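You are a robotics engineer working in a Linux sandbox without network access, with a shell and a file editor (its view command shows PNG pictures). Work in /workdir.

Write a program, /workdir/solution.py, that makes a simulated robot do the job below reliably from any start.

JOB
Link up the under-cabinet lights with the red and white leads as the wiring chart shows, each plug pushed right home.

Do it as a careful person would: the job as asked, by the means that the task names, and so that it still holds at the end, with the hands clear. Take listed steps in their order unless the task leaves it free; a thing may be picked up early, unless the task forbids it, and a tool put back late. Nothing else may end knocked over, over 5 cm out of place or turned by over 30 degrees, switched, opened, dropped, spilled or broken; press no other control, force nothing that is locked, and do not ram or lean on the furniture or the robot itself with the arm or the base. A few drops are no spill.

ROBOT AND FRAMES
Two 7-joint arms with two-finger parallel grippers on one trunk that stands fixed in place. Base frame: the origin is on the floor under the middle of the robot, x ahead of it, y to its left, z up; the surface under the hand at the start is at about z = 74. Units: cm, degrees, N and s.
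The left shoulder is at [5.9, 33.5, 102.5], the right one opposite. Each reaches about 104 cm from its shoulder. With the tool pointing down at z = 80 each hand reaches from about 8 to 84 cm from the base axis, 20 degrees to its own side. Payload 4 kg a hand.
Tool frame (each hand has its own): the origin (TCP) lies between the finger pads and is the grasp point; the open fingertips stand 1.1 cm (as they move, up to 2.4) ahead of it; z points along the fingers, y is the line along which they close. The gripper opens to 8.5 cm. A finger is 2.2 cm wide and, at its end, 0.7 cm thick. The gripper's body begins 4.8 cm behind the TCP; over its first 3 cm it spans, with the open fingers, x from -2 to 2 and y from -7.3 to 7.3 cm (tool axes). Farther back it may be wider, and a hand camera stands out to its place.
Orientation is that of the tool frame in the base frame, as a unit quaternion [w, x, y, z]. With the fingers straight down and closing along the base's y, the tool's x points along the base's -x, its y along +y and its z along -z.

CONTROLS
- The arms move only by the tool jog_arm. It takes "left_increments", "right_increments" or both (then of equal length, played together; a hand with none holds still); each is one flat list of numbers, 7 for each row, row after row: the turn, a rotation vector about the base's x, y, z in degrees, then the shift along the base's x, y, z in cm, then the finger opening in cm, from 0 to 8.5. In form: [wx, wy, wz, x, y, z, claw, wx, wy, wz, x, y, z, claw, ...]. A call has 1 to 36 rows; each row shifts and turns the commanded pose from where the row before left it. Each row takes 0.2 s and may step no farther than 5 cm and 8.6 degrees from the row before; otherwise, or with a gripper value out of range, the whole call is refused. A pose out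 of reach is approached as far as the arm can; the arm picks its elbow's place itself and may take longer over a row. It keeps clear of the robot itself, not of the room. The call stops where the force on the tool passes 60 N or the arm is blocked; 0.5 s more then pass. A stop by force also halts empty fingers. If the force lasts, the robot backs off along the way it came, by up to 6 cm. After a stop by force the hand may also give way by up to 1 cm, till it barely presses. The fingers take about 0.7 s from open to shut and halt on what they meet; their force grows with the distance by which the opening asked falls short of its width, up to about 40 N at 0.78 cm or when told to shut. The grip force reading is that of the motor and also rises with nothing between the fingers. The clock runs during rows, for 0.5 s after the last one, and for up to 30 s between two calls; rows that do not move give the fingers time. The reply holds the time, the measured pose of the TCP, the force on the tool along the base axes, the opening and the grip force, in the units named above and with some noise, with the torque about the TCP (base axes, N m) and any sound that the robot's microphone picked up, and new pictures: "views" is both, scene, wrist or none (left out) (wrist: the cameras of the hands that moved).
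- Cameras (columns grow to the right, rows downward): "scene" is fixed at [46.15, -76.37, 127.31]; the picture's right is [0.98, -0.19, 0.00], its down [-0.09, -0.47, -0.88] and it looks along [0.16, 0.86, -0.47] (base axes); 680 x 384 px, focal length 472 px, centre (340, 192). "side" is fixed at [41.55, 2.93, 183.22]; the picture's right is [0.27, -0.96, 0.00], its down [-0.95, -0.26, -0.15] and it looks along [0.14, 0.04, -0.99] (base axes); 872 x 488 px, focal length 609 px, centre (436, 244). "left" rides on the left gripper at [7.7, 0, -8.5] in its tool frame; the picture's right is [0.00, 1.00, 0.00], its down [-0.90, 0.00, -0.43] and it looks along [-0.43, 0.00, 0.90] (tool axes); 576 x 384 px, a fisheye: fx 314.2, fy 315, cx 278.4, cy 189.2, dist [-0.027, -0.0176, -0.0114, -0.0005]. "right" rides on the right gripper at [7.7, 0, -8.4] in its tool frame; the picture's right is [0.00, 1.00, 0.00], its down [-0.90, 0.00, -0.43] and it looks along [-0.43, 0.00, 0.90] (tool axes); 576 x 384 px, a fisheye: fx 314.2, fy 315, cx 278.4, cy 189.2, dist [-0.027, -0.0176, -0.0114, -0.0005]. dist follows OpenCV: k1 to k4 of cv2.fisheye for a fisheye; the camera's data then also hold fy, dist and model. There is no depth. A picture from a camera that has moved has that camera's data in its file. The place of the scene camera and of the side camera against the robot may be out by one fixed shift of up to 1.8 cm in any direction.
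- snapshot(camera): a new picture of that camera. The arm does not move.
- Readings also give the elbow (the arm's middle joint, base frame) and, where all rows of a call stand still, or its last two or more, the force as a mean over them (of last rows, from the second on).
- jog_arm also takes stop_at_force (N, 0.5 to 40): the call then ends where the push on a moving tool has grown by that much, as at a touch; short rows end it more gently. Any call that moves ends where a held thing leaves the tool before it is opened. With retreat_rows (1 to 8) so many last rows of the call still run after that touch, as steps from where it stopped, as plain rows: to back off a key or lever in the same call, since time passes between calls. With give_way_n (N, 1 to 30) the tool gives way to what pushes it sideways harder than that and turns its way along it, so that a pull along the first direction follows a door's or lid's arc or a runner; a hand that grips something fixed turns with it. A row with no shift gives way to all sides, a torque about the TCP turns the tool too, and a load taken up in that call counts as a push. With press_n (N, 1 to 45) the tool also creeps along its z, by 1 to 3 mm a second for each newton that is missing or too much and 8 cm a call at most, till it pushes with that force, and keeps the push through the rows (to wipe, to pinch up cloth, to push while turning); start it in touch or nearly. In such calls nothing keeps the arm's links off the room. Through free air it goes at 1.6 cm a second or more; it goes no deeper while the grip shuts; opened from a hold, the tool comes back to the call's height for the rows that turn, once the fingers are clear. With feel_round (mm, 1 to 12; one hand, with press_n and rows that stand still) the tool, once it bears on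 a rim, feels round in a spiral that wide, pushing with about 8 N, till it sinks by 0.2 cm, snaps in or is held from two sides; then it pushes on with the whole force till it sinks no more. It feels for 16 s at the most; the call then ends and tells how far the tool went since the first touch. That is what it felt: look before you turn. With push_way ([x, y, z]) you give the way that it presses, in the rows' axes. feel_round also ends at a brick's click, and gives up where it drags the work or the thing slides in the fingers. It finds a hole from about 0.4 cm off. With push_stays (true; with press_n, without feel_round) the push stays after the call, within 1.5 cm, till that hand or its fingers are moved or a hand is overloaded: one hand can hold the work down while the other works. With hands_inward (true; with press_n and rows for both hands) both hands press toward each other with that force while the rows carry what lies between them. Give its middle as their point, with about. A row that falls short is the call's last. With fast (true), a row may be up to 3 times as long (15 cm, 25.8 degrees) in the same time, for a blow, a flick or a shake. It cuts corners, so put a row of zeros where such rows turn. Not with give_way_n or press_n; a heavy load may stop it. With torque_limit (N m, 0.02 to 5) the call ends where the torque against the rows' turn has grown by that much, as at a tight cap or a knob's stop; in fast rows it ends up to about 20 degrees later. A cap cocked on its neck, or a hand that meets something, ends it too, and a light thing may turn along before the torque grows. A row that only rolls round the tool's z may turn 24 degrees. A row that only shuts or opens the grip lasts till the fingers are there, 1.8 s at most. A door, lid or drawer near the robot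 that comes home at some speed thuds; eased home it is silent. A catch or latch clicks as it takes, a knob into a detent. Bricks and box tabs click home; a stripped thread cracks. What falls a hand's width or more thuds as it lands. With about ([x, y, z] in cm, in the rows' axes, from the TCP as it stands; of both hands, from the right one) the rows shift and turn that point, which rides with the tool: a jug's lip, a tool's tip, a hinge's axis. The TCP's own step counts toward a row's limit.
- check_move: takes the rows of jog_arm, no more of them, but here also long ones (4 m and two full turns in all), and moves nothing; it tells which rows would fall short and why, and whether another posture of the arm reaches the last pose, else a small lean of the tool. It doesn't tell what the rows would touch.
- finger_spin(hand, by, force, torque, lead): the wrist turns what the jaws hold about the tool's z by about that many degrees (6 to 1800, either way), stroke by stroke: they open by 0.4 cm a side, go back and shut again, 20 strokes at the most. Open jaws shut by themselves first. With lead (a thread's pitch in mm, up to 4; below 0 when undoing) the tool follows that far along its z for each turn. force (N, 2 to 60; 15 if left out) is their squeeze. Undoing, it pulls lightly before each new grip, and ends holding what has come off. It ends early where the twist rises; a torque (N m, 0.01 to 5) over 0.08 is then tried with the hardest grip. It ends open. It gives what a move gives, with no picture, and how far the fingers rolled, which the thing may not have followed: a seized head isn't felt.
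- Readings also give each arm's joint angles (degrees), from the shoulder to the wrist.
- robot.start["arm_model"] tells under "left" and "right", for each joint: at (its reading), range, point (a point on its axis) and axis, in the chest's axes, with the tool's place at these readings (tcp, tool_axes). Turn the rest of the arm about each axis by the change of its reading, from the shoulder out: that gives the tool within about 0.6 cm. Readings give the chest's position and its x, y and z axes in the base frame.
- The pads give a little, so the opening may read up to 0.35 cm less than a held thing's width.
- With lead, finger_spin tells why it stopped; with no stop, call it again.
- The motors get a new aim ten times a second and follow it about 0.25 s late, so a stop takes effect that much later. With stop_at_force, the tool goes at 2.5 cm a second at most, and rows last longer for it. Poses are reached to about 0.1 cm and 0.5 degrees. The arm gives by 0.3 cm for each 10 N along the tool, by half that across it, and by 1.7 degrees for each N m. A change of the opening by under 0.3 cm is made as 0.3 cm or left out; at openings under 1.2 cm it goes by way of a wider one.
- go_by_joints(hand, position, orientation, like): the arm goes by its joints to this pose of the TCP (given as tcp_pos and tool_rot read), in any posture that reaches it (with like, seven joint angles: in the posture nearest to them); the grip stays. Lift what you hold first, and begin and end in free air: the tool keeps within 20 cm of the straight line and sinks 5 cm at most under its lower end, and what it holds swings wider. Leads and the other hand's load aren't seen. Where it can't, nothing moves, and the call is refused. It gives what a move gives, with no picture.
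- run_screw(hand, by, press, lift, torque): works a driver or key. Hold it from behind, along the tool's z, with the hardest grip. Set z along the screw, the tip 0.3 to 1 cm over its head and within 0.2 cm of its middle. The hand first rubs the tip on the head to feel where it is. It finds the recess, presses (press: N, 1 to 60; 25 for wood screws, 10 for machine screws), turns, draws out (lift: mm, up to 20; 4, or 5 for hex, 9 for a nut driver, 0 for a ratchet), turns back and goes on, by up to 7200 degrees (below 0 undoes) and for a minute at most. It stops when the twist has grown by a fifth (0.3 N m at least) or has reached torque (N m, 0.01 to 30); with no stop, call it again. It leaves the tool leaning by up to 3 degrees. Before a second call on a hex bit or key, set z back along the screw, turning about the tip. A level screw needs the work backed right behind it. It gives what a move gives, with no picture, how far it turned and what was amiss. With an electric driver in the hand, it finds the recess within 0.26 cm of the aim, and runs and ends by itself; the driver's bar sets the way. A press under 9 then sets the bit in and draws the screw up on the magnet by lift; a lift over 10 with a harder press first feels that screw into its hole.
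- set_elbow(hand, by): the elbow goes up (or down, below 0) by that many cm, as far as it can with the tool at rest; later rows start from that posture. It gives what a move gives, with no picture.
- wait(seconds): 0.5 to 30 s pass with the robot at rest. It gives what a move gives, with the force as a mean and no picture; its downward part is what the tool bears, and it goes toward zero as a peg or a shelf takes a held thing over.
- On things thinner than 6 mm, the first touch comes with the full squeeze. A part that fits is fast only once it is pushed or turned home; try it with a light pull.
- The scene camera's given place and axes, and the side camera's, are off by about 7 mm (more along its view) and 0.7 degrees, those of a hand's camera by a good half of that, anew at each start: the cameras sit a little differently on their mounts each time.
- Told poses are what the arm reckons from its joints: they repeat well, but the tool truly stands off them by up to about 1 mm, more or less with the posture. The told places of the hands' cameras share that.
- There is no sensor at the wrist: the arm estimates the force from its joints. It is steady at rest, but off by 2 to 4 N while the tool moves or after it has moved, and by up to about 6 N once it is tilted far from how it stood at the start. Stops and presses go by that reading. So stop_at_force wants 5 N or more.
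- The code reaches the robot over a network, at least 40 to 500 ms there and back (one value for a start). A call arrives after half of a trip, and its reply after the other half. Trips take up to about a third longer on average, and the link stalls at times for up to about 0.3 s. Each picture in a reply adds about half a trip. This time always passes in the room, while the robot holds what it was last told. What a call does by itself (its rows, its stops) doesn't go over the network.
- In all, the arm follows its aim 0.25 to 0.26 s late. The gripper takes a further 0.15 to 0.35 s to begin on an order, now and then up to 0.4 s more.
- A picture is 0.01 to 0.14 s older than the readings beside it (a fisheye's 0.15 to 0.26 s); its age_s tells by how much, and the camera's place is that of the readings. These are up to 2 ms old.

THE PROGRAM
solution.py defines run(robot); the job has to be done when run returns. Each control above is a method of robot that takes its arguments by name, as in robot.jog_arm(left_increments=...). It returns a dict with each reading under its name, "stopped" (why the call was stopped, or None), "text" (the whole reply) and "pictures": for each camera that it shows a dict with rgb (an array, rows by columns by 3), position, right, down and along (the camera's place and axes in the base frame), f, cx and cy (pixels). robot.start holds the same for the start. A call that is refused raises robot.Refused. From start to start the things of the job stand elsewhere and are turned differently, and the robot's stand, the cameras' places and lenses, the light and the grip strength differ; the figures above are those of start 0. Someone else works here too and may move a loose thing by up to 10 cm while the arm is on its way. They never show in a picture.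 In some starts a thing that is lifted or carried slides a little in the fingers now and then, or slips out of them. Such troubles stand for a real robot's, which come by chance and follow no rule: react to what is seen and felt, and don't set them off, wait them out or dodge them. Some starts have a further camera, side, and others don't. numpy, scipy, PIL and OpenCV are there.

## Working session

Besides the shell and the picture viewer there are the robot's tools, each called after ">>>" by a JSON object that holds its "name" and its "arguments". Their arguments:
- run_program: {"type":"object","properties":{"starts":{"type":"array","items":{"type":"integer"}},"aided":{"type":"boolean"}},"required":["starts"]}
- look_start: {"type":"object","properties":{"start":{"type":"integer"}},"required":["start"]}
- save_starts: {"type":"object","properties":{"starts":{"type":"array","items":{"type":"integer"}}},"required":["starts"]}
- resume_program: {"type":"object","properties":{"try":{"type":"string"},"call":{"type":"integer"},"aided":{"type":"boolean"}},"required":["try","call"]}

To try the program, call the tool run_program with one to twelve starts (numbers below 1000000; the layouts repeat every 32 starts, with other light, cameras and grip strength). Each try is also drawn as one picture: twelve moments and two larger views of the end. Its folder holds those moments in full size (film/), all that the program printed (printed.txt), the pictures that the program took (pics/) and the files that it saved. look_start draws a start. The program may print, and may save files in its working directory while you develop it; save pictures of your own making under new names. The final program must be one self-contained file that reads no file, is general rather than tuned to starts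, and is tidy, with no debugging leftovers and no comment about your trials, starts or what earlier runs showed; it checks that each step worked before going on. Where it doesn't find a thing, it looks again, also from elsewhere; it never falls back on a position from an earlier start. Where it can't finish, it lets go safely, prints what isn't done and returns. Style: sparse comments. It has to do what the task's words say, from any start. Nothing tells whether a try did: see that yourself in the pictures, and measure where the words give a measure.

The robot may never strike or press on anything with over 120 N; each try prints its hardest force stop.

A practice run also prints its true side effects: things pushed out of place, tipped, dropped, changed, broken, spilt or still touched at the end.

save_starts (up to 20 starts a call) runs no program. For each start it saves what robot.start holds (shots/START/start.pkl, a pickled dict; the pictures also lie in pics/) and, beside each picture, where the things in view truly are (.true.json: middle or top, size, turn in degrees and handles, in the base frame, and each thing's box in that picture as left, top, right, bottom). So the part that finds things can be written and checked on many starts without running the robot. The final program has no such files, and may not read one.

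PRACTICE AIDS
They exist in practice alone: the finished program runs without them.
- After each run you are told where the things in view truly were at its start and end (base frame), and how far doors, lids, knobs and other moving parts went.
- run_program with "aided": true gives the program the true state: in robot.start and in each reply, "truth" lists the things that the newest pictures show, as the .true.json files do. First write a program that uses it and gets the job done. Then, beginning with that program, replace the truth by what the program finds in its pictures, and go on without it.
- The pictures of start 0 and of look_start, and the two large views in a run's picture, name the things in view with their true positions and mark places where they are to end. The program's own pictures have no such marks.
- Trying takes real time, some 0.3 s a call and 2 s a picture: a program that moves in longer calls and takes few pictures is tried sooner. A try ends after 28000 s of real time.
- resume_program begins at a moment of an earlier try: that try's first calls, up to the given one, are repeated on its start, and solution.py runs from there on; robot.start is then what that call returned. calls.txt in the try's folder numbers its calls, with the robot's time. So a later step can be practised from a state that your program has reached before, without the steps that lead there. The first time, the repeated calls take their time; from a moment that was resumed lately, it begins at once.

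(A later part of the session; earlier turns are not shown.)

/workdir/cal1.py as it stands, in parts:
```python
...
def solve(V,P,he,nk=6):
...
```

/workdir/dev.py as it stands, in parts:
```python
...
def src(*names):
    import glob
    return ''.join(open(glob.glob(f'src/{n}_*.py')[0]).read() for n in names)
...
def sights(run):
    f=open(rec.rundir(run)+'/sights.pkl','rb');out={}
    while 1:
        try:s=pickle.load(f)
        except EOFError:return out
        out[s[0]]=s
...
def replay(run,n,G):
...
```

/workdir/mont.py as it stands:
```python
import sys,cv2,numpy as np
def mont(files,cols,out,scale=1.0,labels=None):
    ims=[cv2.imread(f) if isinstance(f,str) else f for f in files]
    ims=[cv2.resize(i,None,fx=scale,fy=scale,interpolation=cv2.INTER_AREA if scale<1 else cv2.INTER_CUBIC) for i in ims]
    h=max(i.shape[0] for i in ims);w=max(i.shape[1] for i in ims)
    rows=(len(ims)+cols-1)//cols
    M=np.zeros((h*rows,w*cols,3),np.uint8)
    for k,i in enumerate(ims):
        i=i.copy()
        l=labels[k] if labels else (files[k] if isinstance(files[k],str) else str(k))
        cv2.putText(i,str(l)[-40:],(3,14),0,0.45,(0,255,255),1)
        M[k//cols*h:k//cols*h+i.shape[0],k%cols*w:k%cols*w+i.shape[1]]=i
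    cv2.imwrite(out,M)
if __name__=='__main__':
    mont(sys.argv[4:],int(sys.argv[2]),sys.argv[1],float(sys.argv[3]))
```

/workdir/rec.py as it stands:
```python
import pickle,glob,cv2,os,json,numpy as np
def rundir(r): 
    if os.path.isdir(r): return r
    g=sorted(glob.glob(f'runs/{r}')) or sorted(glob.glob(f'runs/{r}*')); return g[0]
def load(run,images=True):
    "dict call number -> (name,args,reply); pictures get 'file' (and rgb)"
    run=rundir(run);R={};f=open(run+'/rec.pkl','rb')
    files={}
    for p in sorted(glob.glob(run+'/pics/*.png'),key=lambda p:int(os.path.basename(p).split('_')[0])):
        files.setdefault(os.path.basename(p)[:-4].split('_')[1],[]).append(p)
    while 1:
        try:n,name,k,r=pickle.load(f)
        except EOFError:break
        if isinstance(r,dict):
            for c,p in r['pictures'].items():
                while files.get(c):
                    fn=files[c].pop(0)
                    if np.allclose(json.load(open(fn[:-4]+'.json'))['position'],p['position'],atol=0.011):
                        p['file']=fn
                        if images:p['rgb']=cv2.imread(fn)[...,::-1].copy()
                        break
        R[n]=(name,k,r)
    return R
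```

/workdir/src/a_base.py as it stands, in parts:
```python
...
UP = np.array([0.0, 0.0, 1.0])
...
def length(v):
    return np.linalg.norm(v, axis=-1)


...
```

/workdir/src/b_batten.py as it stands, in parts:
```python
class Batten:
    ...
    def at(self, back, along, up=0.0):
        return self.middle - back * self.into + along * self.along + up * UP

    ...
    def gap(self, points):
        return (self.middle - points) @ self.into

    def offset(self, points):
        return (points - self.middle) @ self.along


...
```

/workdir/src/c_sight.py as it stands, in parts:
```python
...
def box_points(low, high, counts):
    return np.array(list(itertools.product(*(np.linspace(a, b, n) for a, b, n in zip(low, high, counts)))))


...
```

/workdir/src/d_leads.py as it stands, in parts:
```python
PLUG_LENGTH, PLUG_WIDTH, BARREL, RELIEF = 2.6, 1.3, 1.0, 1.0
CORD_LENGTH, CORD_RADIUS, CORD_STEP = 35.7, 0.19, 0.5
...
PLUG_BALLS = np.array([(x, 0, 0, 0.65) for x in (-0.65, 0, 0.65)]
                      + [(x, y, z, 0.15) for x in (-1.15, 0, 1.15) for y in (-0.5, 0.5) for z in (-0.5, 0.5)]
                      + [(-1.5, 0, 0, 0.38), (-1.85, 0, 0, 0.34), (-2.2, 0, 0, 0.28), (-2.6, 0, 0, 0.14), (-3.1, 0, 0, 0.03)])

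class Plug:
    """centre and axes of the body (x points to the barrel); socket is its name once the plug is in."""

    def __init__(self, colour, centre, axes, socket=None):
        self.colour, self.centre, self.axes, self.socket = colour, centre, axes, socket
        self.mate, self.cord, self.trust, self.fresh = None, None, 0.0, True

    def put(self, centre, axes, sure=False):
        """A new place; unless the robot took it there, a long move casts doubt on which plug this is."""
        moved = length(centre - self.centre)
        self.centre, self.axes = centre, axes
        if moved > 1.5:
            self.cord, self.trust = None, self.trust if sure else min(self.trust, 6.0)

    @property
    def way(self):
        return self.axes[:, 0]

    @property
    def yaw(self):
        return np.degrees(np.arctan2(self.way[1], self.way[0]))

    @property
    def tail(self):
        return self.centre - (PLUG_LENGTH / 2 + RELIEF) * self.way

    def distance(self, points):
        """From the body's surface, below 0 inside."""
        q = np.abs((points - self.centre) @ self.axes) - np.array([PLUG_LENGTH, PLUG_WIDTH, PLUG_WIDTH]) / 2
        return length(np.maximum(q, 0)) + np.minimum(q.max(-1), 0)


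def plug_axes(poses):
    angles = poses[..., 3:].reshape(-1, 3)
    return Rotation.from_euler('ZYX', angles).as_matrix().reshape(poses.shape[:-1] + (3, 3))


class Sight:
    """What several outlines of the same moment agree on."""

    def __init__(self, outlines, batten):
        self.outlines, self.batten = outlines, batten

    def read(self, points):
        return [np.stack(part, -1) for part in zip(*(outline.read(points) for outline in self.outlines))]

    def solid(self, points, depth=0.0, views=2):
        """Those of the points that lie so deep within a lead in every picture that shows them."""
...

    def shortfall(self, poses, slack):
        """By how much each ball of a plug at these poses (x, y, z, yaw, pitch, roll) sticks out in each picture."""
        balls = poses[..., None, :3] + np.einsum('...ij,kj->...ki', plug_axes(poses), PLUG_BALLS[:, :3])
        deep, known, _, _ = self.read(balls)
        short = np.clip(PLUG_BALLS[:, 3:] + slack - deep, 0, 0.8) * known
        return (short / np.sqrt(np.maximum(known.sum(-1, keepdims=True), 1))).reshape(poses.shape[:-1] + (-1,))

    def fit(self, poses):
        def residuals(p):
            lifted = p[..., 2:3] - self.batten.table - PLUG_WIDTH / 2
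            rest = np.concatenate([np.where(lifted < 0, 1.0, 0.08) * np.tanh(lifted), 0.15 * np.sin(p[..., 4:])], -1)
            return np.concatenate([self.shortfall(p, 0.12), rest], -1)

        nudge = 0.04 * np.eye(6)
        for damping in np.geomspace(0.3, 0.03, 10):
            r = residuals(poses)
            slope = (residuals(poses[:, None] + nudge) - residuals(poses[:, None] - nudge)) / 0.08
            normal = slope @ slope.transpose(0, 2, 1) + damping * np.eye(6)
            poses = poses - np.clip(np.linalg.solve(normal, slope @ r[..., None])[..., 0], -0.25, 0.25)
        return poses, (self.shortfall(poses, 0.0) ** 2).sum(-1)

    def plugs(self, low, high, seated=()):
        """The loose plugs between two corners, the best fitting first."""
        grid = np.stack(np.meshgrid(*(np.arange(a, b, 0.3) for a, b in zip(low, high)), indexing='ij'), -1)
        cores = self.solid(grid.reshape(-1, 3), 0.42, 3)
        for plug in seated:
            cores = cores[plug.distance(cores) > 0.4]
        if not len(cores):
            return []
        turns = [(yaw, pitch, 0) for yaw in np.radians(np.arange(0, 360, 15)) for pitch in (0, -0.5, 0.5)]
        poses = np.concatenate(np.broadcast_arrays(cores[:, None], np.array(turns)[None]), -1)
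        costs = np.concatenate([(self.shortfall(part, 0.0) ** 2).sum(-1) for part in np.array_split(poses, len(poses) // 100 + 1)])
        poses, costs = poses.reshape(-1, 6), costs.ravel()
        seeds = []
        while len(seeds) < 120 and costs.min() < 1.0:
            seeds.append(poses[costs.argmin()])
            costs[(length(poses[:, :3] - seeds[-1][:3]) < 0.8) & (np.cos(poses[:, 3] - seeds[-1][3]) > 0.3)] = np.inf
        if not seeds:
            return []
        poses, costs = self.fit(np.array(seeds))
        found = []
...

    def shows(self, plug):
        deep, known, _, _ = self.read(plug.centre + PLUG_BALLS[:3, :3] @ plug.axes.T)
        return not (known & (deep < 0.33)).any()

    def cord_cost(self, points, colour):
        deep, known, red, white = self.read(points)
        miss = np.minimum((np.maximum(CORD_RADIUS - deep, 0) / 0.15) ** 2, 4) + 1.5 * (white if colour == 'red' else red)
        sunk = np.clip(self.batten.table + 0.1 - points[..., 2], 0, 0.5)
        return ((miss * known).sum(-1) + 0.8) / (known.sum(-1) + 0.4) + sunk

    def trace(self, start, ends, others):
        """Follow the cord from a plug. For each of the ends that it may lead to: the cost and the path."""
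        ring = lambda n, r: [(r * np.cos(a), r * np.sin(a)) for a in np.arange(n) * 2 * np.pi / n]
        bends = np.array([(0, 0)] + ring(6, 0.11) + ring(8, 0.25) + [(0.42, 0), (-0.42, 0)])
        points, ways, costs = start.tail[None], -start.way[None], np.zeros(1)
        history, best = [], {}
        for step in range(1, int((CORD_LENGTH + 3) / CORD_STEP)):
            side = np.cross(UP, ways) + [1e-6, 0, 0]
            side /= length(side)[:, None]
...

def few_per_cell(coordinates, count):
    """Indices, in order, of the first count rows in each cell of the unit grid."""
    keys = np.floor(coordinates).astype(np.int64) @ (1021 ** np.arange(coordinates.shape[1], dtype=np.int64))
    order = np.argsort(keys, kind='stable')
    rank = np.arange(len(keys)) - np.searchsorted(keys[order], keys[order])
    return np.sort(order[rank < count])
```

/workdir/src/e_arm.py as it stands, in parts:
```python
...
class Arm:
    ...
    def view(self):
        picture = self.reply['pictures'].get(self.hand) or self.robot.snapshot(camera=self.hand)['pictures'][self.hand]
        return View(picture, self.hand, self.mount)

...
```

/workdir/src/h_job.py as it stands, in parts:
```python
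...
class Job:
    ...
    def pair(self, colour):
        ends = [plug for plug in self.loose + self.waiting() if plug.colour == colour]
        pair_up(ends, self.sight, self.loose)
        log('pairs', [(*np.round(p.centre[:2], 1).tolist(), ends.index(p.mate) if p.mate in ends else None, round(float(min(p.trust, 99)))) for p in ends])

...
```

```bash
cd /workdir; for s in 0 3 7 10; do echo == $s; grep -E "pairs" runs/008_start$s/log.txt | python -c "
import sys,re
print([ (l.split()[0][1:],min(int(x) for x in re.findall(r'(-?\d+)\)',l))) for l in sys.stdin if ')' in l])"; done
```

```text
== 0
[('42', 84), ('42', 99), ('97', 94), ('97', 99), ('171', 99), ('171', 99), ('224', 99), ('261', 99), ('331', 99), ('331', 99), ('394', 99), ('394', 99), ('453', 99), ('453', 99), ('491', 99), ('491', 99), ('520', 99), ('579', 99), ('579', 99), ('613', 99), ('626', 99), ('664', 99), ('664', 99), ('700', 99), ('749', 99)]
== 3
[('67', 99), ('67', 12), ('96', 99), ('171', 99), ('171', 29), ('224', 96), ('277', 99), ('349', 99), ('349', 99), ('407', 99), ('440', 99), ('480', 99), ('507', 99)]
== 7
[('43', 99), ('43', 17), ('74', 78), ('124', 78), ('174', 99), ('222', 90), ('268', 99), ('316', 84), ('373', 99), ('409', 99)]
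== 10
[('42', 41), ('42', 57), ('75', 43), ('149', 99), ('149', 73), ('201', 68), ('262', 99), ('262', 74), ('326', 94), ('326', 76), ('373', 30), ('420', 99), ('471', 99), ('495', 99)]
```

```bash
cd /workdir; python - <<'E'
import re
s=open('src/d_leads.py').read()
old=s[s.index("    def shortfall(self"):s.index("    def shows(self")]
new='''    def shortfall(self, poses, slack):
        """By how much each ball of a plug at these poses (x, y, z, yaw, pitch, roll) sticks out in each picture."""
        balls = on_plug(poses, PLUG_BALLS)
        deep, known, _, _ = self.read(balls)
        short = np.clip(PLUG_BALLS[:, 3:] + slack - deep, 0, 0.8) * known
        short /= np.sqrt(np.maximum(known.sum(-1, keepdims=True), 1))
        solids = on_plug(poses, PLUG_EXTREMES)
        sunk = np.maximum(self.batten.table - solids[..., 2], -self.batten.gap(solids)) + PLUG_EXTREMES[:, 3]
        return np.concatenate([short.reshape(poses.shape[:-1] + (-1,)), 1.5 * np.maximum(sunk, 0)], -1)

    def fit(self, poses):
        def residuals(p):
            lifted = p[..., 2:3] - self.batten.table - PLUG_WIDTH / 2
            return np.concatenate([self.shortfall(p, 0.12), 0.1 * np.tanh(lifted), 0.2 * np.sin(p[..., 4:])], -1)

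        nudge = 0.04 * np.eye(6)
        for damping in np.geomspace(0.3, 0.03, 12):
            r = residuals(poses)
            slope = (residuals(poses[:, None] + nudge) - residuals(poses[:, None] - nudge)) / 0.08
            normal = slope @ slope.transpose(0, 2, 1) + damping * np.eye(6)
            poses = poses - np.clip(np.linalg.solve(normal, slope @ r[..., None])[..., 0], -0.25, 0.25)
        return poses, (self.shortfall(poses, 0.0) ** 2).sum(-1)

    def colour(self, plug):
        _, known, red, white = self.read(plug.centre + np.linspace(-0.9, 0.9, 5)[:, None] * plug.way)
        return 'red' if (red * known).sum() > (white * known).sum() else 'white'

    def doubt(self, plug):
        """What speaks against a fitted plug: an odd attitude, no air around it, no cord of its colour behind it."""
        attitude = 0.15 * abs(plug.way[2]) + 0.03 * min(plug.centre[2] - self.batten.table - PLUG_WIDTH / 2, 2)
        filled = len(self.solid(plug.centre + PLUG_AIR @ plug.axes.T, 0.0, 0)) / len(PLUG_AIR)
        relief = self.cord_cost(plug.tail + np.array([[0.6], [0.3], [0.0]]) * plug.way, plug.colour).mean()
        cord = min(costs[0] for _, _, _, costs in itertools.islice(self.beam(plug, (), 30), 7, 8)) / 8
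        plug.parts = attitude, filled, relief, cord
        return attitude + 0.15 * filled + 0.1 * relief + 0.1 * cord

    def plugs(self, low, high, seated=()):
        """The loose plugs between two corners, the likeliest first."""
        grid = np.stack(np.meshgrid(*(np.arange(a, b, 0.3) for a, b in zip(low, high)), indexing='ij'), -1)
        cores = self.solid(grid.reshape(-1, 3), 0.42, 3)
        for plug in seated:
            cores = cores[plug.distance(cores) > 0.4]
        if not len(cores):
            return []
        turns = [(yaw, pitch, 0) for yaw in np.radians(np.arange(0, 360, 15)) for pitch in (0, -0.5, 0.5)]
        poses = np.concatenate(np.broadcast_arrays(cores[:, None], np.array(turns)[None]), -1)
        costs = np.concatenate([(self.shortfall(part, 0.0) ** 2).sum(-1) for part in np.array_split(poses, len(poses) // 100 + 1)])
        poses, costs = poses.reshape(-1, 6), costs.ravel()
        costs += 0.1 * np.abs(poses[:, 4]) + 0.05 * np.minimum(poses[:, 2] - low[2], 2)
        seeds = []
        while len(seeds) < 140 and costs.min() < 1.0:
            seeds.append(poses[costs.argmin()])
            costs[(length(poses[:, :3] - seeds[-1][:3]) < 0.8) & (np.cos(poses[:, 3] - seeds[-1][3]) > 0.5)] = np.inf
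        if not seeds:
            return []
        fitted = []
        for pose, cost in sorted(zip(*self.fit(np.array(seeds))), key=lambda pair: pair[1]):
            if pose[2] < self.batten.table + 0.88 and abs(pose[4]) < 0.12:
                pose[2], pose[4:] = self.batten.table + PLUG_WIDTH / 2, 0
            plug = Plug(None, pose[:3], plug_axes(pose))
            if cost < 0.25 and all(length(plug.centre - other.centre) + length(plug.tail - other.tail) > 0.5 for _, other in fitted):
                plug.colour = self.colour(plug)
                plug.fit = cost
                plug.cost = cost + self.doubt(plug)
                fitted.append((plug.cost, plug))
        found = []
        self.fitted = fitted
        for cost, plug in sorted(fitted, key=lambda pair: pair[0]):
            spine = plug.centre + np.linspace(-0.9, 0.9, 5)[:, None] * plug.way
            if cost < 0.6 and all(other.distance(spine).min() > 0.15 for other in (*found, *seated)):
                found.append(plug)
        return found

'''
s=s.replace(old,new)
old=s[s.index("    def trace(self"):s.index("def few_per_cell")]
new='''    def beam(self, start, others, width):
        """Step by step along the cord of a plug: the likeliest points, their ways, their forerunners and costs."""
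        ring = lambda n, r: [(r * np.cos(a), r * np.sin(a)) for a in np.arange(n) * 2 * np.pi / n]
        bends = np.array([(0, 0)] + ring(6, 0.11) + ring(8, 0.25) + [(0.42, 0), (-0.42, 0)])
        points, ways, costs = start.tail[None], -start.way[None], np.zeros(1)
        while True:
            side = np.cross(UP, ways) + [1e-6, 0, 0]
            side /= length(side)[:, None]
            ways = ways[:, None] + bends[:, :1] * side[:, None] + bends[:, 1:] * np.cross(ways, side)[:, None]
            ways = (ways / length(ways)[..., None]).reshape(-1, 3)
            parents = np.repeat(np.arange(len(points)), len(bends))
            points = points[parents] + CORD_STEP * ways
            costs = (costs[:, None] + 8 * (bends ** 2).sum(1)).ravel() + self.cord_cost(points, start.colour)
            for plug in others:
                near = length(points - plug.centre) < 1.6
                costs[near] += 3 * (plug.distance(points[near]) < 0)
            keep = np.argsort(costs)
            keep = keep[costs[keep] < costs[keep[0]] + 25]
            keep = keep[few_per_cell(np.c_[points[keep] / 0.1, ways[keep] / 0.15], 1)]
            keep = keep[few_per_cell(np.c_[points[keep] / 0.5, ways[keep] / 0.8], 4)][:width]
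            points, ways, costs = points[keep], ways[keep], costs[keep]
            yield points, ways, parents[keep], costs

    def trace(self, start, ends, others):
        """Follow the cord from a plug. For each end that it may lead to, the cost and the path; for None, its beginning."""
        history, best = [], {}

        def path(index):
            points = []
            for earlier, parent in history[::-1]:
                points.append(earlier[index])
                index = parent[index]
            return np.array([start.tail] + points[::-1])

        for step, (points, ways, parents, costs) in zip(range(1, int((CORD_LENGTH + 3) / CORD_STEP)), self.beam(start, others, 250)):
            history.append((points, parents))
            if step <= 40 and costs[0] < 3 + 0.6 * step:
                best[None] = costs[0], path(0)
            for end in ends:
                ahead = (end.tail - points) @ end.way
                off = length(end.tail - points - ahead[:, None] * end.way)
                slip = step * CORD_STEP + ahead - CORD_LENGTH
                total = costs + (off / 0.15) ** 2 + 8 * length(ways - end.way) ** 2 + np.minimum((slip / 0.7) ** 2, 20)
                total[(np.abs(ahead) > CORD_STEP) | (off > 0.6)] = np.inf
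                if total.min() < best.get(end, (np.inf,))[0]:
                    best[end] = total.min(), path(total.argmin())
        return best


'''
s=s.replace(old,new)
s=s.replace('''

class Plug:''','''PLUG_EXTREMES = np.array([(-0.65, 0, 0, 0.65), (0.65, 0, 0, 0.65), (2.1, 0, 0, 0.25), (-2.3, 0, 0, 0.25)])
PLUG_AIR = np.array([(x, side * y, 0) for x, y in ((-1.9, 0.7), (-0.8, 1.0), (0.8, 1.0), (1.8, 0.55), (2.8, 0.1)) for side in (1, -1)])


class Plug:''',1)
s=s.replace('''class Sight:''','''def on_plug(poses, points):
    return poses[..., None, :3] + np.einsum('...ij,kj->...ki', plug_axes(poses), points[:, :3])


class Sight:''',1)
open('src/d_leads.py','w').write(s)
E
cat > t3.py <<'E'
from dev import *
exec(src('a','b','c','d'))
out=[]
for run in sys.argv[2:]:
    for n in sights(run):
        t=time.time();S,b,loose,seated=replay(run,n,globals())
        if len(seated)==14: continue
        al=[b.offset(o.view.place) for o in S.outlines]
        lo,hi=b.at(32,min(al)+5),b.at(0.5,max(al)-5);lo[2],hi[2]=b.table+.65,b.table+6.5
        S.fitted=[];F=S.plugs(lo,hi,seated)
        out.append((run,n,len(S.outlines),[(p.colour,p.centre-[0,0,b.table],p.axes,p.fit,p.parts,p.cost,p in F) for _,p in S.fitted]))
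pickle.dump(out,open(sys.argv[1],'wb'))
E
export OMP_NUM_THREADS=1 OPENBLAS_NUM_THREADS=1; time (python t3.py v/f1.pkl 008_start0 008_start7 & python t3.py v/f2.pkl 008_start3 008_start10; wait)
```

```text
real	1m31.297s
user	2m34.563s
sys	0m4.442s
```

```bash
cd /workdir; cat > t4.py <<'E'
import pickle,numpy as np,sys
D=[x for f in sys.argv[1:] for x in pickle.load(open(f,'rb'))]
C=np.array([[p[3],*p[4],p[5]] for _,_,_,P in D for p in P if p[6]])
print(len(C));print(np.round(np.percentile(C,[50,75,90,97,100],axis=0),2))
for run,n,nv,P in D:
    for p in P:
        if not p[6]: continue
        yaw=lambda a:np.degrees(np.arctan2(a[1,0],a[0,0]))
        riv=[q for q in P if not q[6] and np.linalg.norm(q[1]-p[1])<1.2 and q[2][:,0]@p[2][:,0]<0.9 and q[5]<p[5]+0.1]
        if p[5]>0.25 or abs(p[2][2,0])>0.15 or riv:
            f=lambda p:f"{p[0][0]} {np.round(p[1],1).tolist()} y{yaw(p[2]):.0f} p{np.degrees(np.arcsin(p[2][2,0])):.0f} fit {p[3]:.2f} {np.round(p[4],2).tolist()} {p[5]:.2f}"
            print(run[4:],n,nv,f(p),'||',f(min(riv,key=lambda q:q[5])) if riv else '')
E
python t4.py v/f1.pkl v/f2.pkl | head -70
```

```text
439
[[0.01 0.   0.   0.11 0.18 0.05]
 [0.02 0.   0.   0.15 0.22 0.06]
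 [0.04 0.   0.1  0.17 0.28 0.1 ]
 [0.08 0.   0.2  0.24 0.7  0.17]
 [0.18 0.13 0.8  1.28 3.28 0.6 ]]
start0 277 5 r [56.0, 13.3, 0.7] y-29 p11 fit 0.07 [0.03, 0.1, 1.2, 0.66] 0.30 || 
start0 370 12 r [56.0, 13.3, 1.1] y-30 p14 fit 0.02 [0.05, 0.3, 0.11, 0.15] 0.14 || 
start0 394 23 r [56.0, 13.4, 0.7] y-20 p0 fit 0.01 [0.0, 0.4, 0.08, 0.16] 0.10 || r [56.8, 14.3, 0.7] y-46 p0 fit 0.03 [0.0, 0.4, 0.1, 0.18] 0.11
start0 428 8 r [56.1, 13.4, 0.7] y-21 p0 fit 0.00 [0.0, 0.4, 0.12, 0.17] 0.09 || r [56.6, 13.4, 0.7] y-64 p0 fit 0.07 [0.0, 0.4, 0.13, 0.28] 0.18
start0 428 8 r [56.4, 13.7, 2.0] y-71 p36 fit 0.18 [0.13, 0.3, 0.13, 0.55] 0.42 || r [56.9, 14.2, 1.7] y-3 p-46 fit 0.03 [0.14, 0.4, 0.15, 1.31] 0.37
start0 453 23 r [56.1, 13.4, 0.7] y-21 p0 fit 0.01 [0.0, 0.4, 0.07, 0.15] 0.09 || r [56.5, 13.6, 0.7] y-64 p0 fit 0.04 [0.0, 0.4, 0.07, 0.37] 0.14
start0 466 8 r [57.0, 14.4, 0.7] y-40 p0 fit 0.00 [0.0, 0.2, 0.15, 0.18] 0.06 || r [56.9, 14.0, 0.7] y-2 p-0 fit 0.02 [0.0, 0.4, 0.14, 0.25] 0.12
start0 491 23 r [56.1, 13.5, 0.7] y-21 p0 fit 0.00 [0.0, 0.4, 0.07, 0.14] 0.09 || r [56.8, 14.3, 0.7] y-47 p0 fit 0.02 [0.0, 0.4, 0.1, 0.21] 0.11
start0 491 23 r [56.5, 14.6, 0.7] y151 p0 fit 0.12 [0.0, 0.3, 1.03, 3.22] 0.59 || r [56.8, 14.0, 0.7] y-3 p-0 fit 0.02 [0.0, 0.3, 0.07, 0.17] 0.09
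start0 555 9 w [41.5, -16.4, 1.5] y-96 p-39 fit 0.17 [0.12, 0.1, 0.24, 1.11] 0.44 || 
start0 579 23 r [57.0, 14.5, 0.7] y-38 p0 fit 0.01 [0.0, 0.2, 0.07, 0.14] 0.06 || r [56.8, 14.0, 0.7] y-3 p-0 fit 0.02 [0.0, 0.4, 0.07, 0.18] 0.10
start0 613 8 r [56.0, 13.3, 0.7] y-27 p0 fit 0.00 [0.0, 0.2, 0.15, 0.18] 0.06 || r [56.6, 13.4, 0.7] y-65 p0 fit 0.07 [0.0, 0.3, 0.14, 0.32] 0.16
start0 613 8 r [57.0, 14.5, 0.7] y-35 p0 fit 0.00 [0.0, 0.2, 0.15, 0.16] 0.06 || r [56.8, 14.0, 0.7] y-1 p-0 fit 0.01 [0.0, 0.5, 0.15, 0.3] 0.13
start0 639 8 r [57.1, 14.5, 0.7] y-35 p0 fit 0.00 [0.0, 0.2, 0.12, 0.14] 0.06 || r [57.0, 14.0, 0.7] y-1 p-0 fit 0.02 [0.0, 0.4, 0.14, 0.27] 0.12
start0 664 23 r [56.5, 14.7, 0.7] y151 p0 fit 0.13 [0.0, 0.3, 0.93, 3.28] 0.60 || r [56.8, 14.3, 0.7] y-47 p0 fit 0.03 [0.0, 0.5, 0.08, 0.24] 0.13
start10 100 5 r [56.9, 25.3, 0.7] y-169 p0 fit 0.01 [0.0, 0.7, 0.15, 1.08] 0.24 || r [58.0, 25.5, 0.7] y3 p0 fit 0.00 [0.0, 0.3, 0.57, 1.82] 0.28
start10 173 5 r [57.7, 13.9, 0.7] y4 p0 fit 0.00 [0.0, 0.1, 1.05, 2.0] 0.32 || 
start10 173 5 r [56.9, 9.1, 0.7] y179 p0 fit 0.01 [0.0, 0.7, 0.15, 1.93] 0.32 || 
```

```bash
cd /workdir
cp solution.py old/solution_dev008.py
sed -n '/^\[34[3-6] /p;/^\[53[2-5] /p' runs/008_start0/log.txt | cut -c1-330
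cat > solution.py <<'E'
import numpy as np
def run(robot):
    s=robot.start
    hand='left' if s['left_gripper_width']<2 else 'right'
    def show(r):
        print(r[hand+'_tcp_pos'],r[hand+'_ft_force'],r[hand+'_gripper_width'],r['time'],[l for l in r['text'].splitlines() if not l.startswith(('left_','right_','chest','time','left joints','right joints','Pictures'))])
    show(s)
    r=robot.jog_arm(**{hand+'_increments':[0]*14},press_n=28,feel_round=5,push_way=[1,0,0],views='wrist');show(r)
    r=robot.jog_arm(**{hand+'_increments':[0]*21},views='wrist');show(r)
    r=robot.jog_arm(**{hand+'_increments':[0.15 if i%7==3 else 0 for i in range(7*12)]},stop_at_force=30,views='wrist');show(r)
    r=robot.jog_arm(**{hand+'_increments':[0,0,0,0,0,0,2.3]*4+[0,0,0,0,0,2,2.3]*3+[0,0,0,0,0,0,2.3]*3},views='wrist');show(r)
E
```

```text
[343 843] left go [68.38, -3.25, 84.37, -0.03, 24.0, 0.0] off [0.04, 0.0, 0.03, -0.19, 0.01, 0.05] F [1.6, 0.3, 1.3] w 1.36  
[344 846] left go [68.38, -3.25, 80.51, -0.03, 24.0, 0.0] off [-0.01, 0.03, 0.06, -0.19, 0.01, 0.05] F [2.1, 1.1, -0.1] w 1.36 {'stop_at_force': 12} 
[345 847] left go [68.78, -3.25, 80.51, -0.03, 24.0, 0.0] off [-0.02, -0.04, 0.0, 0.28, 0.01, 0.06] F [-0.3, -0.3, 0.0] w 1.36  
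[346 849] left go [70.68, -3.25, 80.51, -0.03, 24.0, 0.0] off [-1.65, -0.14, 0.02, 0.19, -0.1, 0.2] F [0.2, 1.9, 0.1] w 1.36 {'stop_at_force': 9} ["stopped in row 7 (left hand): the force on the tool changed by as much as was asked; the commanded pose now lies on the row's line, as far along as the tool got"]
[346 849] touch splitter 2 0.0 1.15
[532 1295] right go [69.03, -20.45, 83.81, -0.03, 7.0, 0.0] off [0.02, 0.01, -0.04, -0.09, 0.22, -0.11] F [-2.2, -1.5, 0.8] w 1.32  
[533 1298] right go [69.03, -20.45, 80.17, -0.03, 7.0, 0.0] off [0.03, 0.0, -0.05, -0.09, 0.22, -0.11] F [-2.4, -1.8, 1.6] w 1.32 {'stop_at_force': 12} 
[534 1300] right go [69.43, -20.45, 80.17, -0.03, 7.0, 0.0] off [0.01, 0.0, -0.02, -0.09, 0.22, -0.11] F [-0.9, -1.6, 1.2] w 1.32  
[535 1301] right go [71.33, -20.45, 80.17, -0.03, 7.0, 0.0] off [-1.44, 0.03, 0.08, -0.21, 0.22, -0.1] F [-2.7, -1.3, 2.9] w 1.32 {'stop_at_force': 9} ["stopped in row 5 (right hand): the force on the tool changed by as much as was asked; the commanded pose now lies on the row's line, as far along as the tool got"]
[535 1301] touch light C 0.0 0.93
```

>>> {"name": "resume_program", "arguments": {"try": "008_start0", "call": 346}}

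```text
start 0: the program ran to its end; ended at 861 s after 4 calls; force stops 0; side effects: none; picture: runs/009_start0/film.png
truly, at the start (base frame, cm): link lead middle [55.8, 36.6, 74.2]; barrel plug middle [65.6, 42.0, 74.6], turned -73.0 degrees; barrel plug middle [66.9, 37.4, 74.6], turned -73.0 degrees; link lead middle [48.8, 34.3, 74.4]; barrel plug middle [59.6, 31.7, 74.7], turned -118.0 degrees; barrel plug middle [57.5, 27.1, 74.6], turned -113.0 degrees; link lead middle [47.3, 20.5, 74.2]; barrel plug middle [58.1, 17.6, 74.6], turned -118.0 degrees; barrel plug middle [55.9, 13.3, 74.6], turned -118.0 degrees; link lead middle [52.2, 12.1, 74.3]; barrel plug middle [63.2, 12.5, 74.6], turned -99.0 degrees; barrel plug middle [62.5, 7.7, 74.6], turned -99.0 degrees; link lead middle [55.7, 1.9, 74.2]; barrel plug middle [66.5, -1.2, 74.6], turned -118.0 degrees; barrel plug middle [64.3, -5.4, 74.6], turned -118.0 degrees; link lead middle [54.6, -12.1, 74.2]
truly, at the end (base frame, cm): link lead middle [60.6, 36.4, 76.1]; barrel plug middle [71.4, 39.5, 78.1], turned -90.0 degrees; barrel plug middle [71.4, 33.8, 78.1], turned -90.0 degrees; link lead middle [60.6, 27.9, 76.1]; barrel plug middle [71.3, 30.2, 78.1], turned -90.0 degrees; barrel plug middle [71.4, 25.0, 78.1], turned -90.0 degrees; link lead middle [47.3, 19.8, 74.2]; barrel plug middle [57.1, 14.6, 74.6], turned -125.0 degrees; barrel plug middle [55.9, 13.3, 74.6], turned -118.0 degrees; link lead middle [61.0, 7.7, 76.2]; barrel plug middle [71.4, 14.8, 78.1], turned -90.0 degrees; barrel plug middle [71.4, 0.4, 78.1], turned -90.0 degrees; link lead middle [60.7, 2.3, 76.1]; barrel plug middle [71.4, 6.8, 78.1], turned -90.0 degrees; barrel plug middle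 [71.1, -3.2, 78.2], turned -89.0 degrees; link lead middle [54.6, -12.1, 74.2]
[69.02, -3.39, 80.49] [0.2, 1.9, 0.1] 1.36 849.4 ["stopped in row 7 (left hand): the force on the tool changed by as much as was asked; the commanded pose now lies on the row's line, as far along as the tool got"]
[70.06, -3.33, 80.86] [0.1, 1.3, -2.6] 1.32 853.9 ['the left tool went since the first touch: [1.03, 0.06, 0.3]', 'stopped in row 2 (left hand): it sank and bears again, or is held from two sides; the commanded pose is now the measured one']
[70.06, -3.33, 80.85] [0.2, 1.7, -2.4] 1.32 855.1 []
[70.07, -3.35, 80.81] [-3.7, 3.7, -0.5] 1.32 857.8 ["stopped in row 10 (left hand): the force on the tool changed by as much as was asked; the commanded pose now lies on the row's line, as far along as the tool got"]
[70.14, -3.32, 86.79] [-0.9, 0.6, 0.5] 2.28 861.3 []
```

```bash
cd /workdir
python - <<'E'
s=open('src/d_leads.py').read()
old=s[s.index("    def shortfall(self"):s.index("    def cord_cost(self")]
new='''    def shortfall(self, poses, slack):
        """By how much each ball of a plug at these poses (x, y, z, yaw, pitch, roll) sticks out in each picture."""
        deep, known, _, _ = self.read(on_plug(poses, PLUG_BALLS))
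        short = np.clip(PLUG_BALLS[:, 3:] + slack - deep, 0, 0.8) * known
        return (short / np.sqrt(np.maximum(known.sum(-1, keepdims=True), 1))).reshape(poses.shape[:-1] + (-1,))

    def misfit(self, poses, slack=0.0):
        """The same for a loose plug, which also can't reach into the table or the batten."""
        balls = on_plug(poses, PLUG_EXTREMES)
        sunk = np.maximum(self.batten.table - balls[..., 2], -self.batten.gap(balls)) + PLUG_EXTREMES[:, 3]
        return np.concatenate([self.shortfall(poses, slack), 1.5 * np.maximum(sunk, 0)], -1)

    def fit(self, poses):
        def residuals(p):
            lifted = p[..., 2:3] - self.batten.table - PLUG_WIDTH / 2
            return np.concatenate([self.misfit(p, 0.12), 0.1 * np.tanh(lifted), 0.2 * np.sin(p[..., 4:])], -1)

        nudge = 0.04 * np.eye(6)
        for damping in np.geomspace(0.3, 0.03, 12):
            r = residuals(poses)
            slope = (residuals(poses[:, None] + nudge) - residuals(poses[:, None] - nudge)) / 0.08
            normal = slope @ slope.transpose(0, 2, 1) + damping * np.eye(6)
            poses = poses - np.clip(np.linalg.solve(normal, slope @ r[..., None])[..., 0], -0.25, 0.25)
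        return poses, length(self.misfit(poses)) ** 2

    def seeds(self, cores):
        """Rough poses of plugs about these points."""
        turns = [(yaw, pitch, 0) for yaw in np.radians(np.arange(0, 360, 15)) for pitch in (0, -0.5, 0.5)]
        poses = np.concatenate(np.broadcast_arrays(cores[:, None], np.array(turns)[None]), -1).reshape(-1, 6)
        costs = np.concatenate([length(self.misfit(part)) ** 2 for part in np.array_split(poses, len(poses) // 7000 + 1)])
        costs += 0.1 * np.abs(poses[:, 4]) + 0.05 * np.minimum(poses[:, 2] - self.batten.table - PLUG_WIDTH / 2, 2)
        seeds = []
        while len(seeds) < 140 and costs.min() < 1.0:
            seeds.append(poses[costs.argmin()])
            costs[(length(poses[:, :3] - seeds[-1][:3]) < 0.8) & (np.cos(poses[:, 3] - seeds[-1][3]) > 0.5)] = np.inf
        return np.array(seeds)

    def colour(self, plug):
        _, known, red, white = self.read(plug.spine)
        return 'red' if (red * known).sum() > (white * known).sum() else 'white'

    def doubt(self, plug):
        """What speaks against a fitted plug: an odd attitude, few pictures, no air round it, no cord behind it."""
        attitude = 0.15 * abs(plug.way[2]) + 0.03 * min(plug.centre[2] - self.batten.table - PLUG_WIDTH / 2, 2)
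        unseen = (self.read(plug.centre + PLUG_BALLS[:, :3] @ plug.axes.T)[1].sum(-1) < 2).mean()
        filled = len(self.solid(plug.centre + PLUG_AIR @ plug.axes.T, 0.0, 0)) / len(PLUG_AIR)
        relief = self.cord_cost(plug.tail + np.array([[0.6], [0.3], [0.0]]) * plug.way, plug.colour).mean()
        cord = next(itertools.islice(self.beam(plug, (), 30), 7, None))[3][0] / 8
        return attitude + 0.5 * unseen + 0.15 * filled + 0.1 * relief + 0.1 * cord

    def plugs(self, low, high, seated=()):
        """The loose plugs between two corners, the likeliest first."""
        grid = np.stack(np.meshgrid(*(np.arange(a, b, 0.3) for a, b in zip(low, high)), indexing='ij'), -1)
        cores = self.solid(grid.reshape(-1, 3), 0.42, 3)
        for plug in seated:
            cores = cores[plug.distance(cores) > 0.4]
        seeds = self.seeds(cores) if len(cores) else []
        fitted = {}
        for place, cost in sorted(zip(*self.fit(seeds)), key=lambda pair: pair[1]) if len(seeds) else ():
            if place[2] < self.batten.table + 0.88 and abs(place[4]) < 0.12:
                place[2], place[4:] = self.batten.table + PLUG_WIDTH / 2, 0
            plug = Plug(None, place[:3], plug_axes(place))
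            if cost < 0.25 and all(plug.apart(other) > 0.25 for other in fitted):
                plug.colour = self.colour(plug)
                fitted[plug] = cost + self.doubt(plug)
                plug.cost = cost + self.doubt(plug)
        found = []
        for plug in sorted(fitted, key=fitted.get):
            clear = all(other.distance(plug.spine).min() > -0.1 and other.distance(plug.centre) > 0.3 for other in (*found, *seated))
            if clear and fitted[plug] < 0.36:
                found.append(plug)
        return found

    def shows(self, plug):
        deep, known, _, _ = self.read(plug.centre + PLUG_BALLS[:3, :3] @ plug.axes.T)
        return not (known & (deep < 0.33)).any()

    def lacks(self, plug):
        """Whether several pictures show bare table where a plug was."""
        deep, known, _, _ = self.read(plug.centre + np.array([[0.65], [0.0], [-0.65], [-1.5]]) * plug.way)
        bare = known & (deep < 0.08)
        return bool((bare.sum(-1) >= np.maximum(0.4 * known.sum(-1), 2)).any())

    def stands_out(self, plug):
        """How far a plug stands out of its socket, from where its shoulders end."""
        backs = np.arange(-0.4, 1.3, 0.025)
        poses = np.c_[plug.centre - backs[:, None] * plug.way, np.tile([np.radians(plug.yaw), 0, 0], (len(backs), 1))]
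        costs = length(self.shortfall(poses, 0.0)) ** 2
        self.curve = costs
        return backs[costs < costs.min() + 0.03].max()

'''
s=s.replace(old,new)
s=s.replace('''    def distance(self, points):''','''    @property
    def spine(self):
        return self.centre + np.linspace(-0.9, 0.9, 5)[:, None] * self.way

    def apart(self, other):
        return (length(self.centre - other.centre) + length(self.tail - other.tail)) / 2

    def distance(self, points):''')
open('src/d_leads.py','w').write(s)
E
cat > t5.py <<'E'
from dev import *
exec(src('a','b','c','d'))
for run in sys.argv[1:]:
    S,b,loose,seated=replay(run,9999,globals())
    seated.sort(key=lambda p:-p.centre[1])
    print(run,' '.join(f"{p.colour[0]}{S.stands_out(p):.2f}/{S.curve.min():.2f}/{int(S.read(p.centre-1.15*p.way-0.5*UP)[1].sum())}{'L' if S.lacks(p) else ''}" for p in seated))
E
python t5.py 008_start0 008_start3 008_start7 008_start10
```

```text
008_start0 r0.23/0.00/5 r0.25/0.00/7 r0.25/0.00/8 r0.23/0.00/8 r0.20/0.00/7 w0.23/0.00/6 w0.18/0.00/6 w0.15/0.00/7 w0.18/0.00/6 r0.20/0.00/6 w0.13/0.00/6 w-0.02/0.00/4 w0.23/0.00/3 w0.23/0.00/3
008_start3 r0.23/0.00/5 r0.18/0.00/7 r0.20/0.00/7 r0.13/0.00/7 r0.13/0.00/6 w0.13/0.00/6 w0.15/0.02/6 w0.10/0.00/6 w0.08/0.00/6 r0.15/0.00/6 w0.13/0.00/4 w0.13/0.00/4 w0.13/0.00/4 w0.13/0.00/4
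008_start7 r0.18/0.00/3 r0.18/0.00/3 r0.15/0.00/4 r0.13/0.00/6 r0.13/0.00/6 w-0.27/0.01/6 w0.13/0.00/6 w-0.25/0.03/7 w0.05/0.01/7 r-0.05/0.01/8 w0.13/0.00/8 w0.13/0.00/8 w0.13/0.00/7 w0.18/0.00/4
008_start10 r0.23/0.00/7 r0.25/0.00/7 r0.23/0.00/7 r0.18/0.00/7 r0.23/0.00/6 w0.15/0.00/7 w0.15/0.00/7 w0.13/0.00/6 w0.13/0.00/6 r0.20/0.00/6 w0.10/0.00/5 w-0.17/0.02/4 w0.10/0.00/4 w0.08/0.00/4
```

```bash
cd /workdir; python - <<'E'
s=open('src/d_leads.py').read()
old=s[s.index("    def stands_out(self"):s.index("    def cord_cost(self")]
new='''    def stands_out(self, plug):
        """How far a plug stands out of its socket, from where its body begins to narrow."""
        points = box_points((0.2, -0.2, -0.15), (-2.6, 0.2, 0.15), (113, 9, 3)).reshape(113, -1, 3)
        deep, known, _, _ = self.read(plug.centre + points @ plug.axes.T)
        widths = np.where(known, deep, np.inf).min(-1).max(-1)
        body = min(widths[widths < 9].max(initial=0), 0.72)
        narrow = np.flatnonzero((widths < body - 0.12) & (np.arange(113) > np.argmax(widths * (widths < 9) >= body)))
        self.curve = body
        return -points[narrow[0] if len(narrow) else -1, 0, 0] - 0.95

'''
s=s.replace(old,new)
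open('src/d_leads.py','w').write(s)
E
sed -i 's/S.curve.min()/S.curve/' t5.py; python t5.py 008_start0 008_start3 008_start7 008_start10
```

```text
008_start0 r0.18/0.72/5 r0.15/0.72/7 r0.18/0.72/8 r0.18/0.72/8 r0.18/0.72/7 w0.18/0.70/6 w0.08/0.72/6 w0.08/0.72/7 w0.05/0.69/6 r0.15/0.72/6 w0.08/0.72/6 w0.20/0.69/4 w0.23/0.69/3 w0.23/0.68/3
008_start3 r0.18/0.72/5 r0.15/0.72/7 r0.15/0.72/7 r0.10/0.72/7 r0.05/0.72/6 w0.03/0.72/6 w-0.05/0.72/6 w0.05/0.70/6 w0.00/0.72/6 r0.08/0.72/6 w0.08/0.68/4 w0.08/0.71/4 w0.10/0.68/4 w0.05/0.72/4
008_start7 r0.15/0.72/3 r0.13/0.72/3 r0.15/0.72/4 r0.08/0.66/6 r0.03/0.72/6 w0.08/0.69/6 w0.03/0.72/6 w0.00/0.62/7 w-0.05/0.69/7 r0.13/0.72/8 w0.00/0.72/8 w0.05/0.69/8 w0.08/0.67/7 w0.05/0.72/4
008_start10 r0.20/0.72/7 r0.18/0.72/7 r0.18/0.72/7 r0.20/0.72/7 r0.18/0.72/6 w0.13/0.72/7 w0.05/0.72/7 w0.03/0.72/6 w0.03/0.72/6 r0.15/0.72/6 w0.05/0.68/5 w0.15/0.72/4 w0.08/0.70/4 w0.13/0.68/4<string>:443: RuntimeWarning: invalid value encountered in multiply
```

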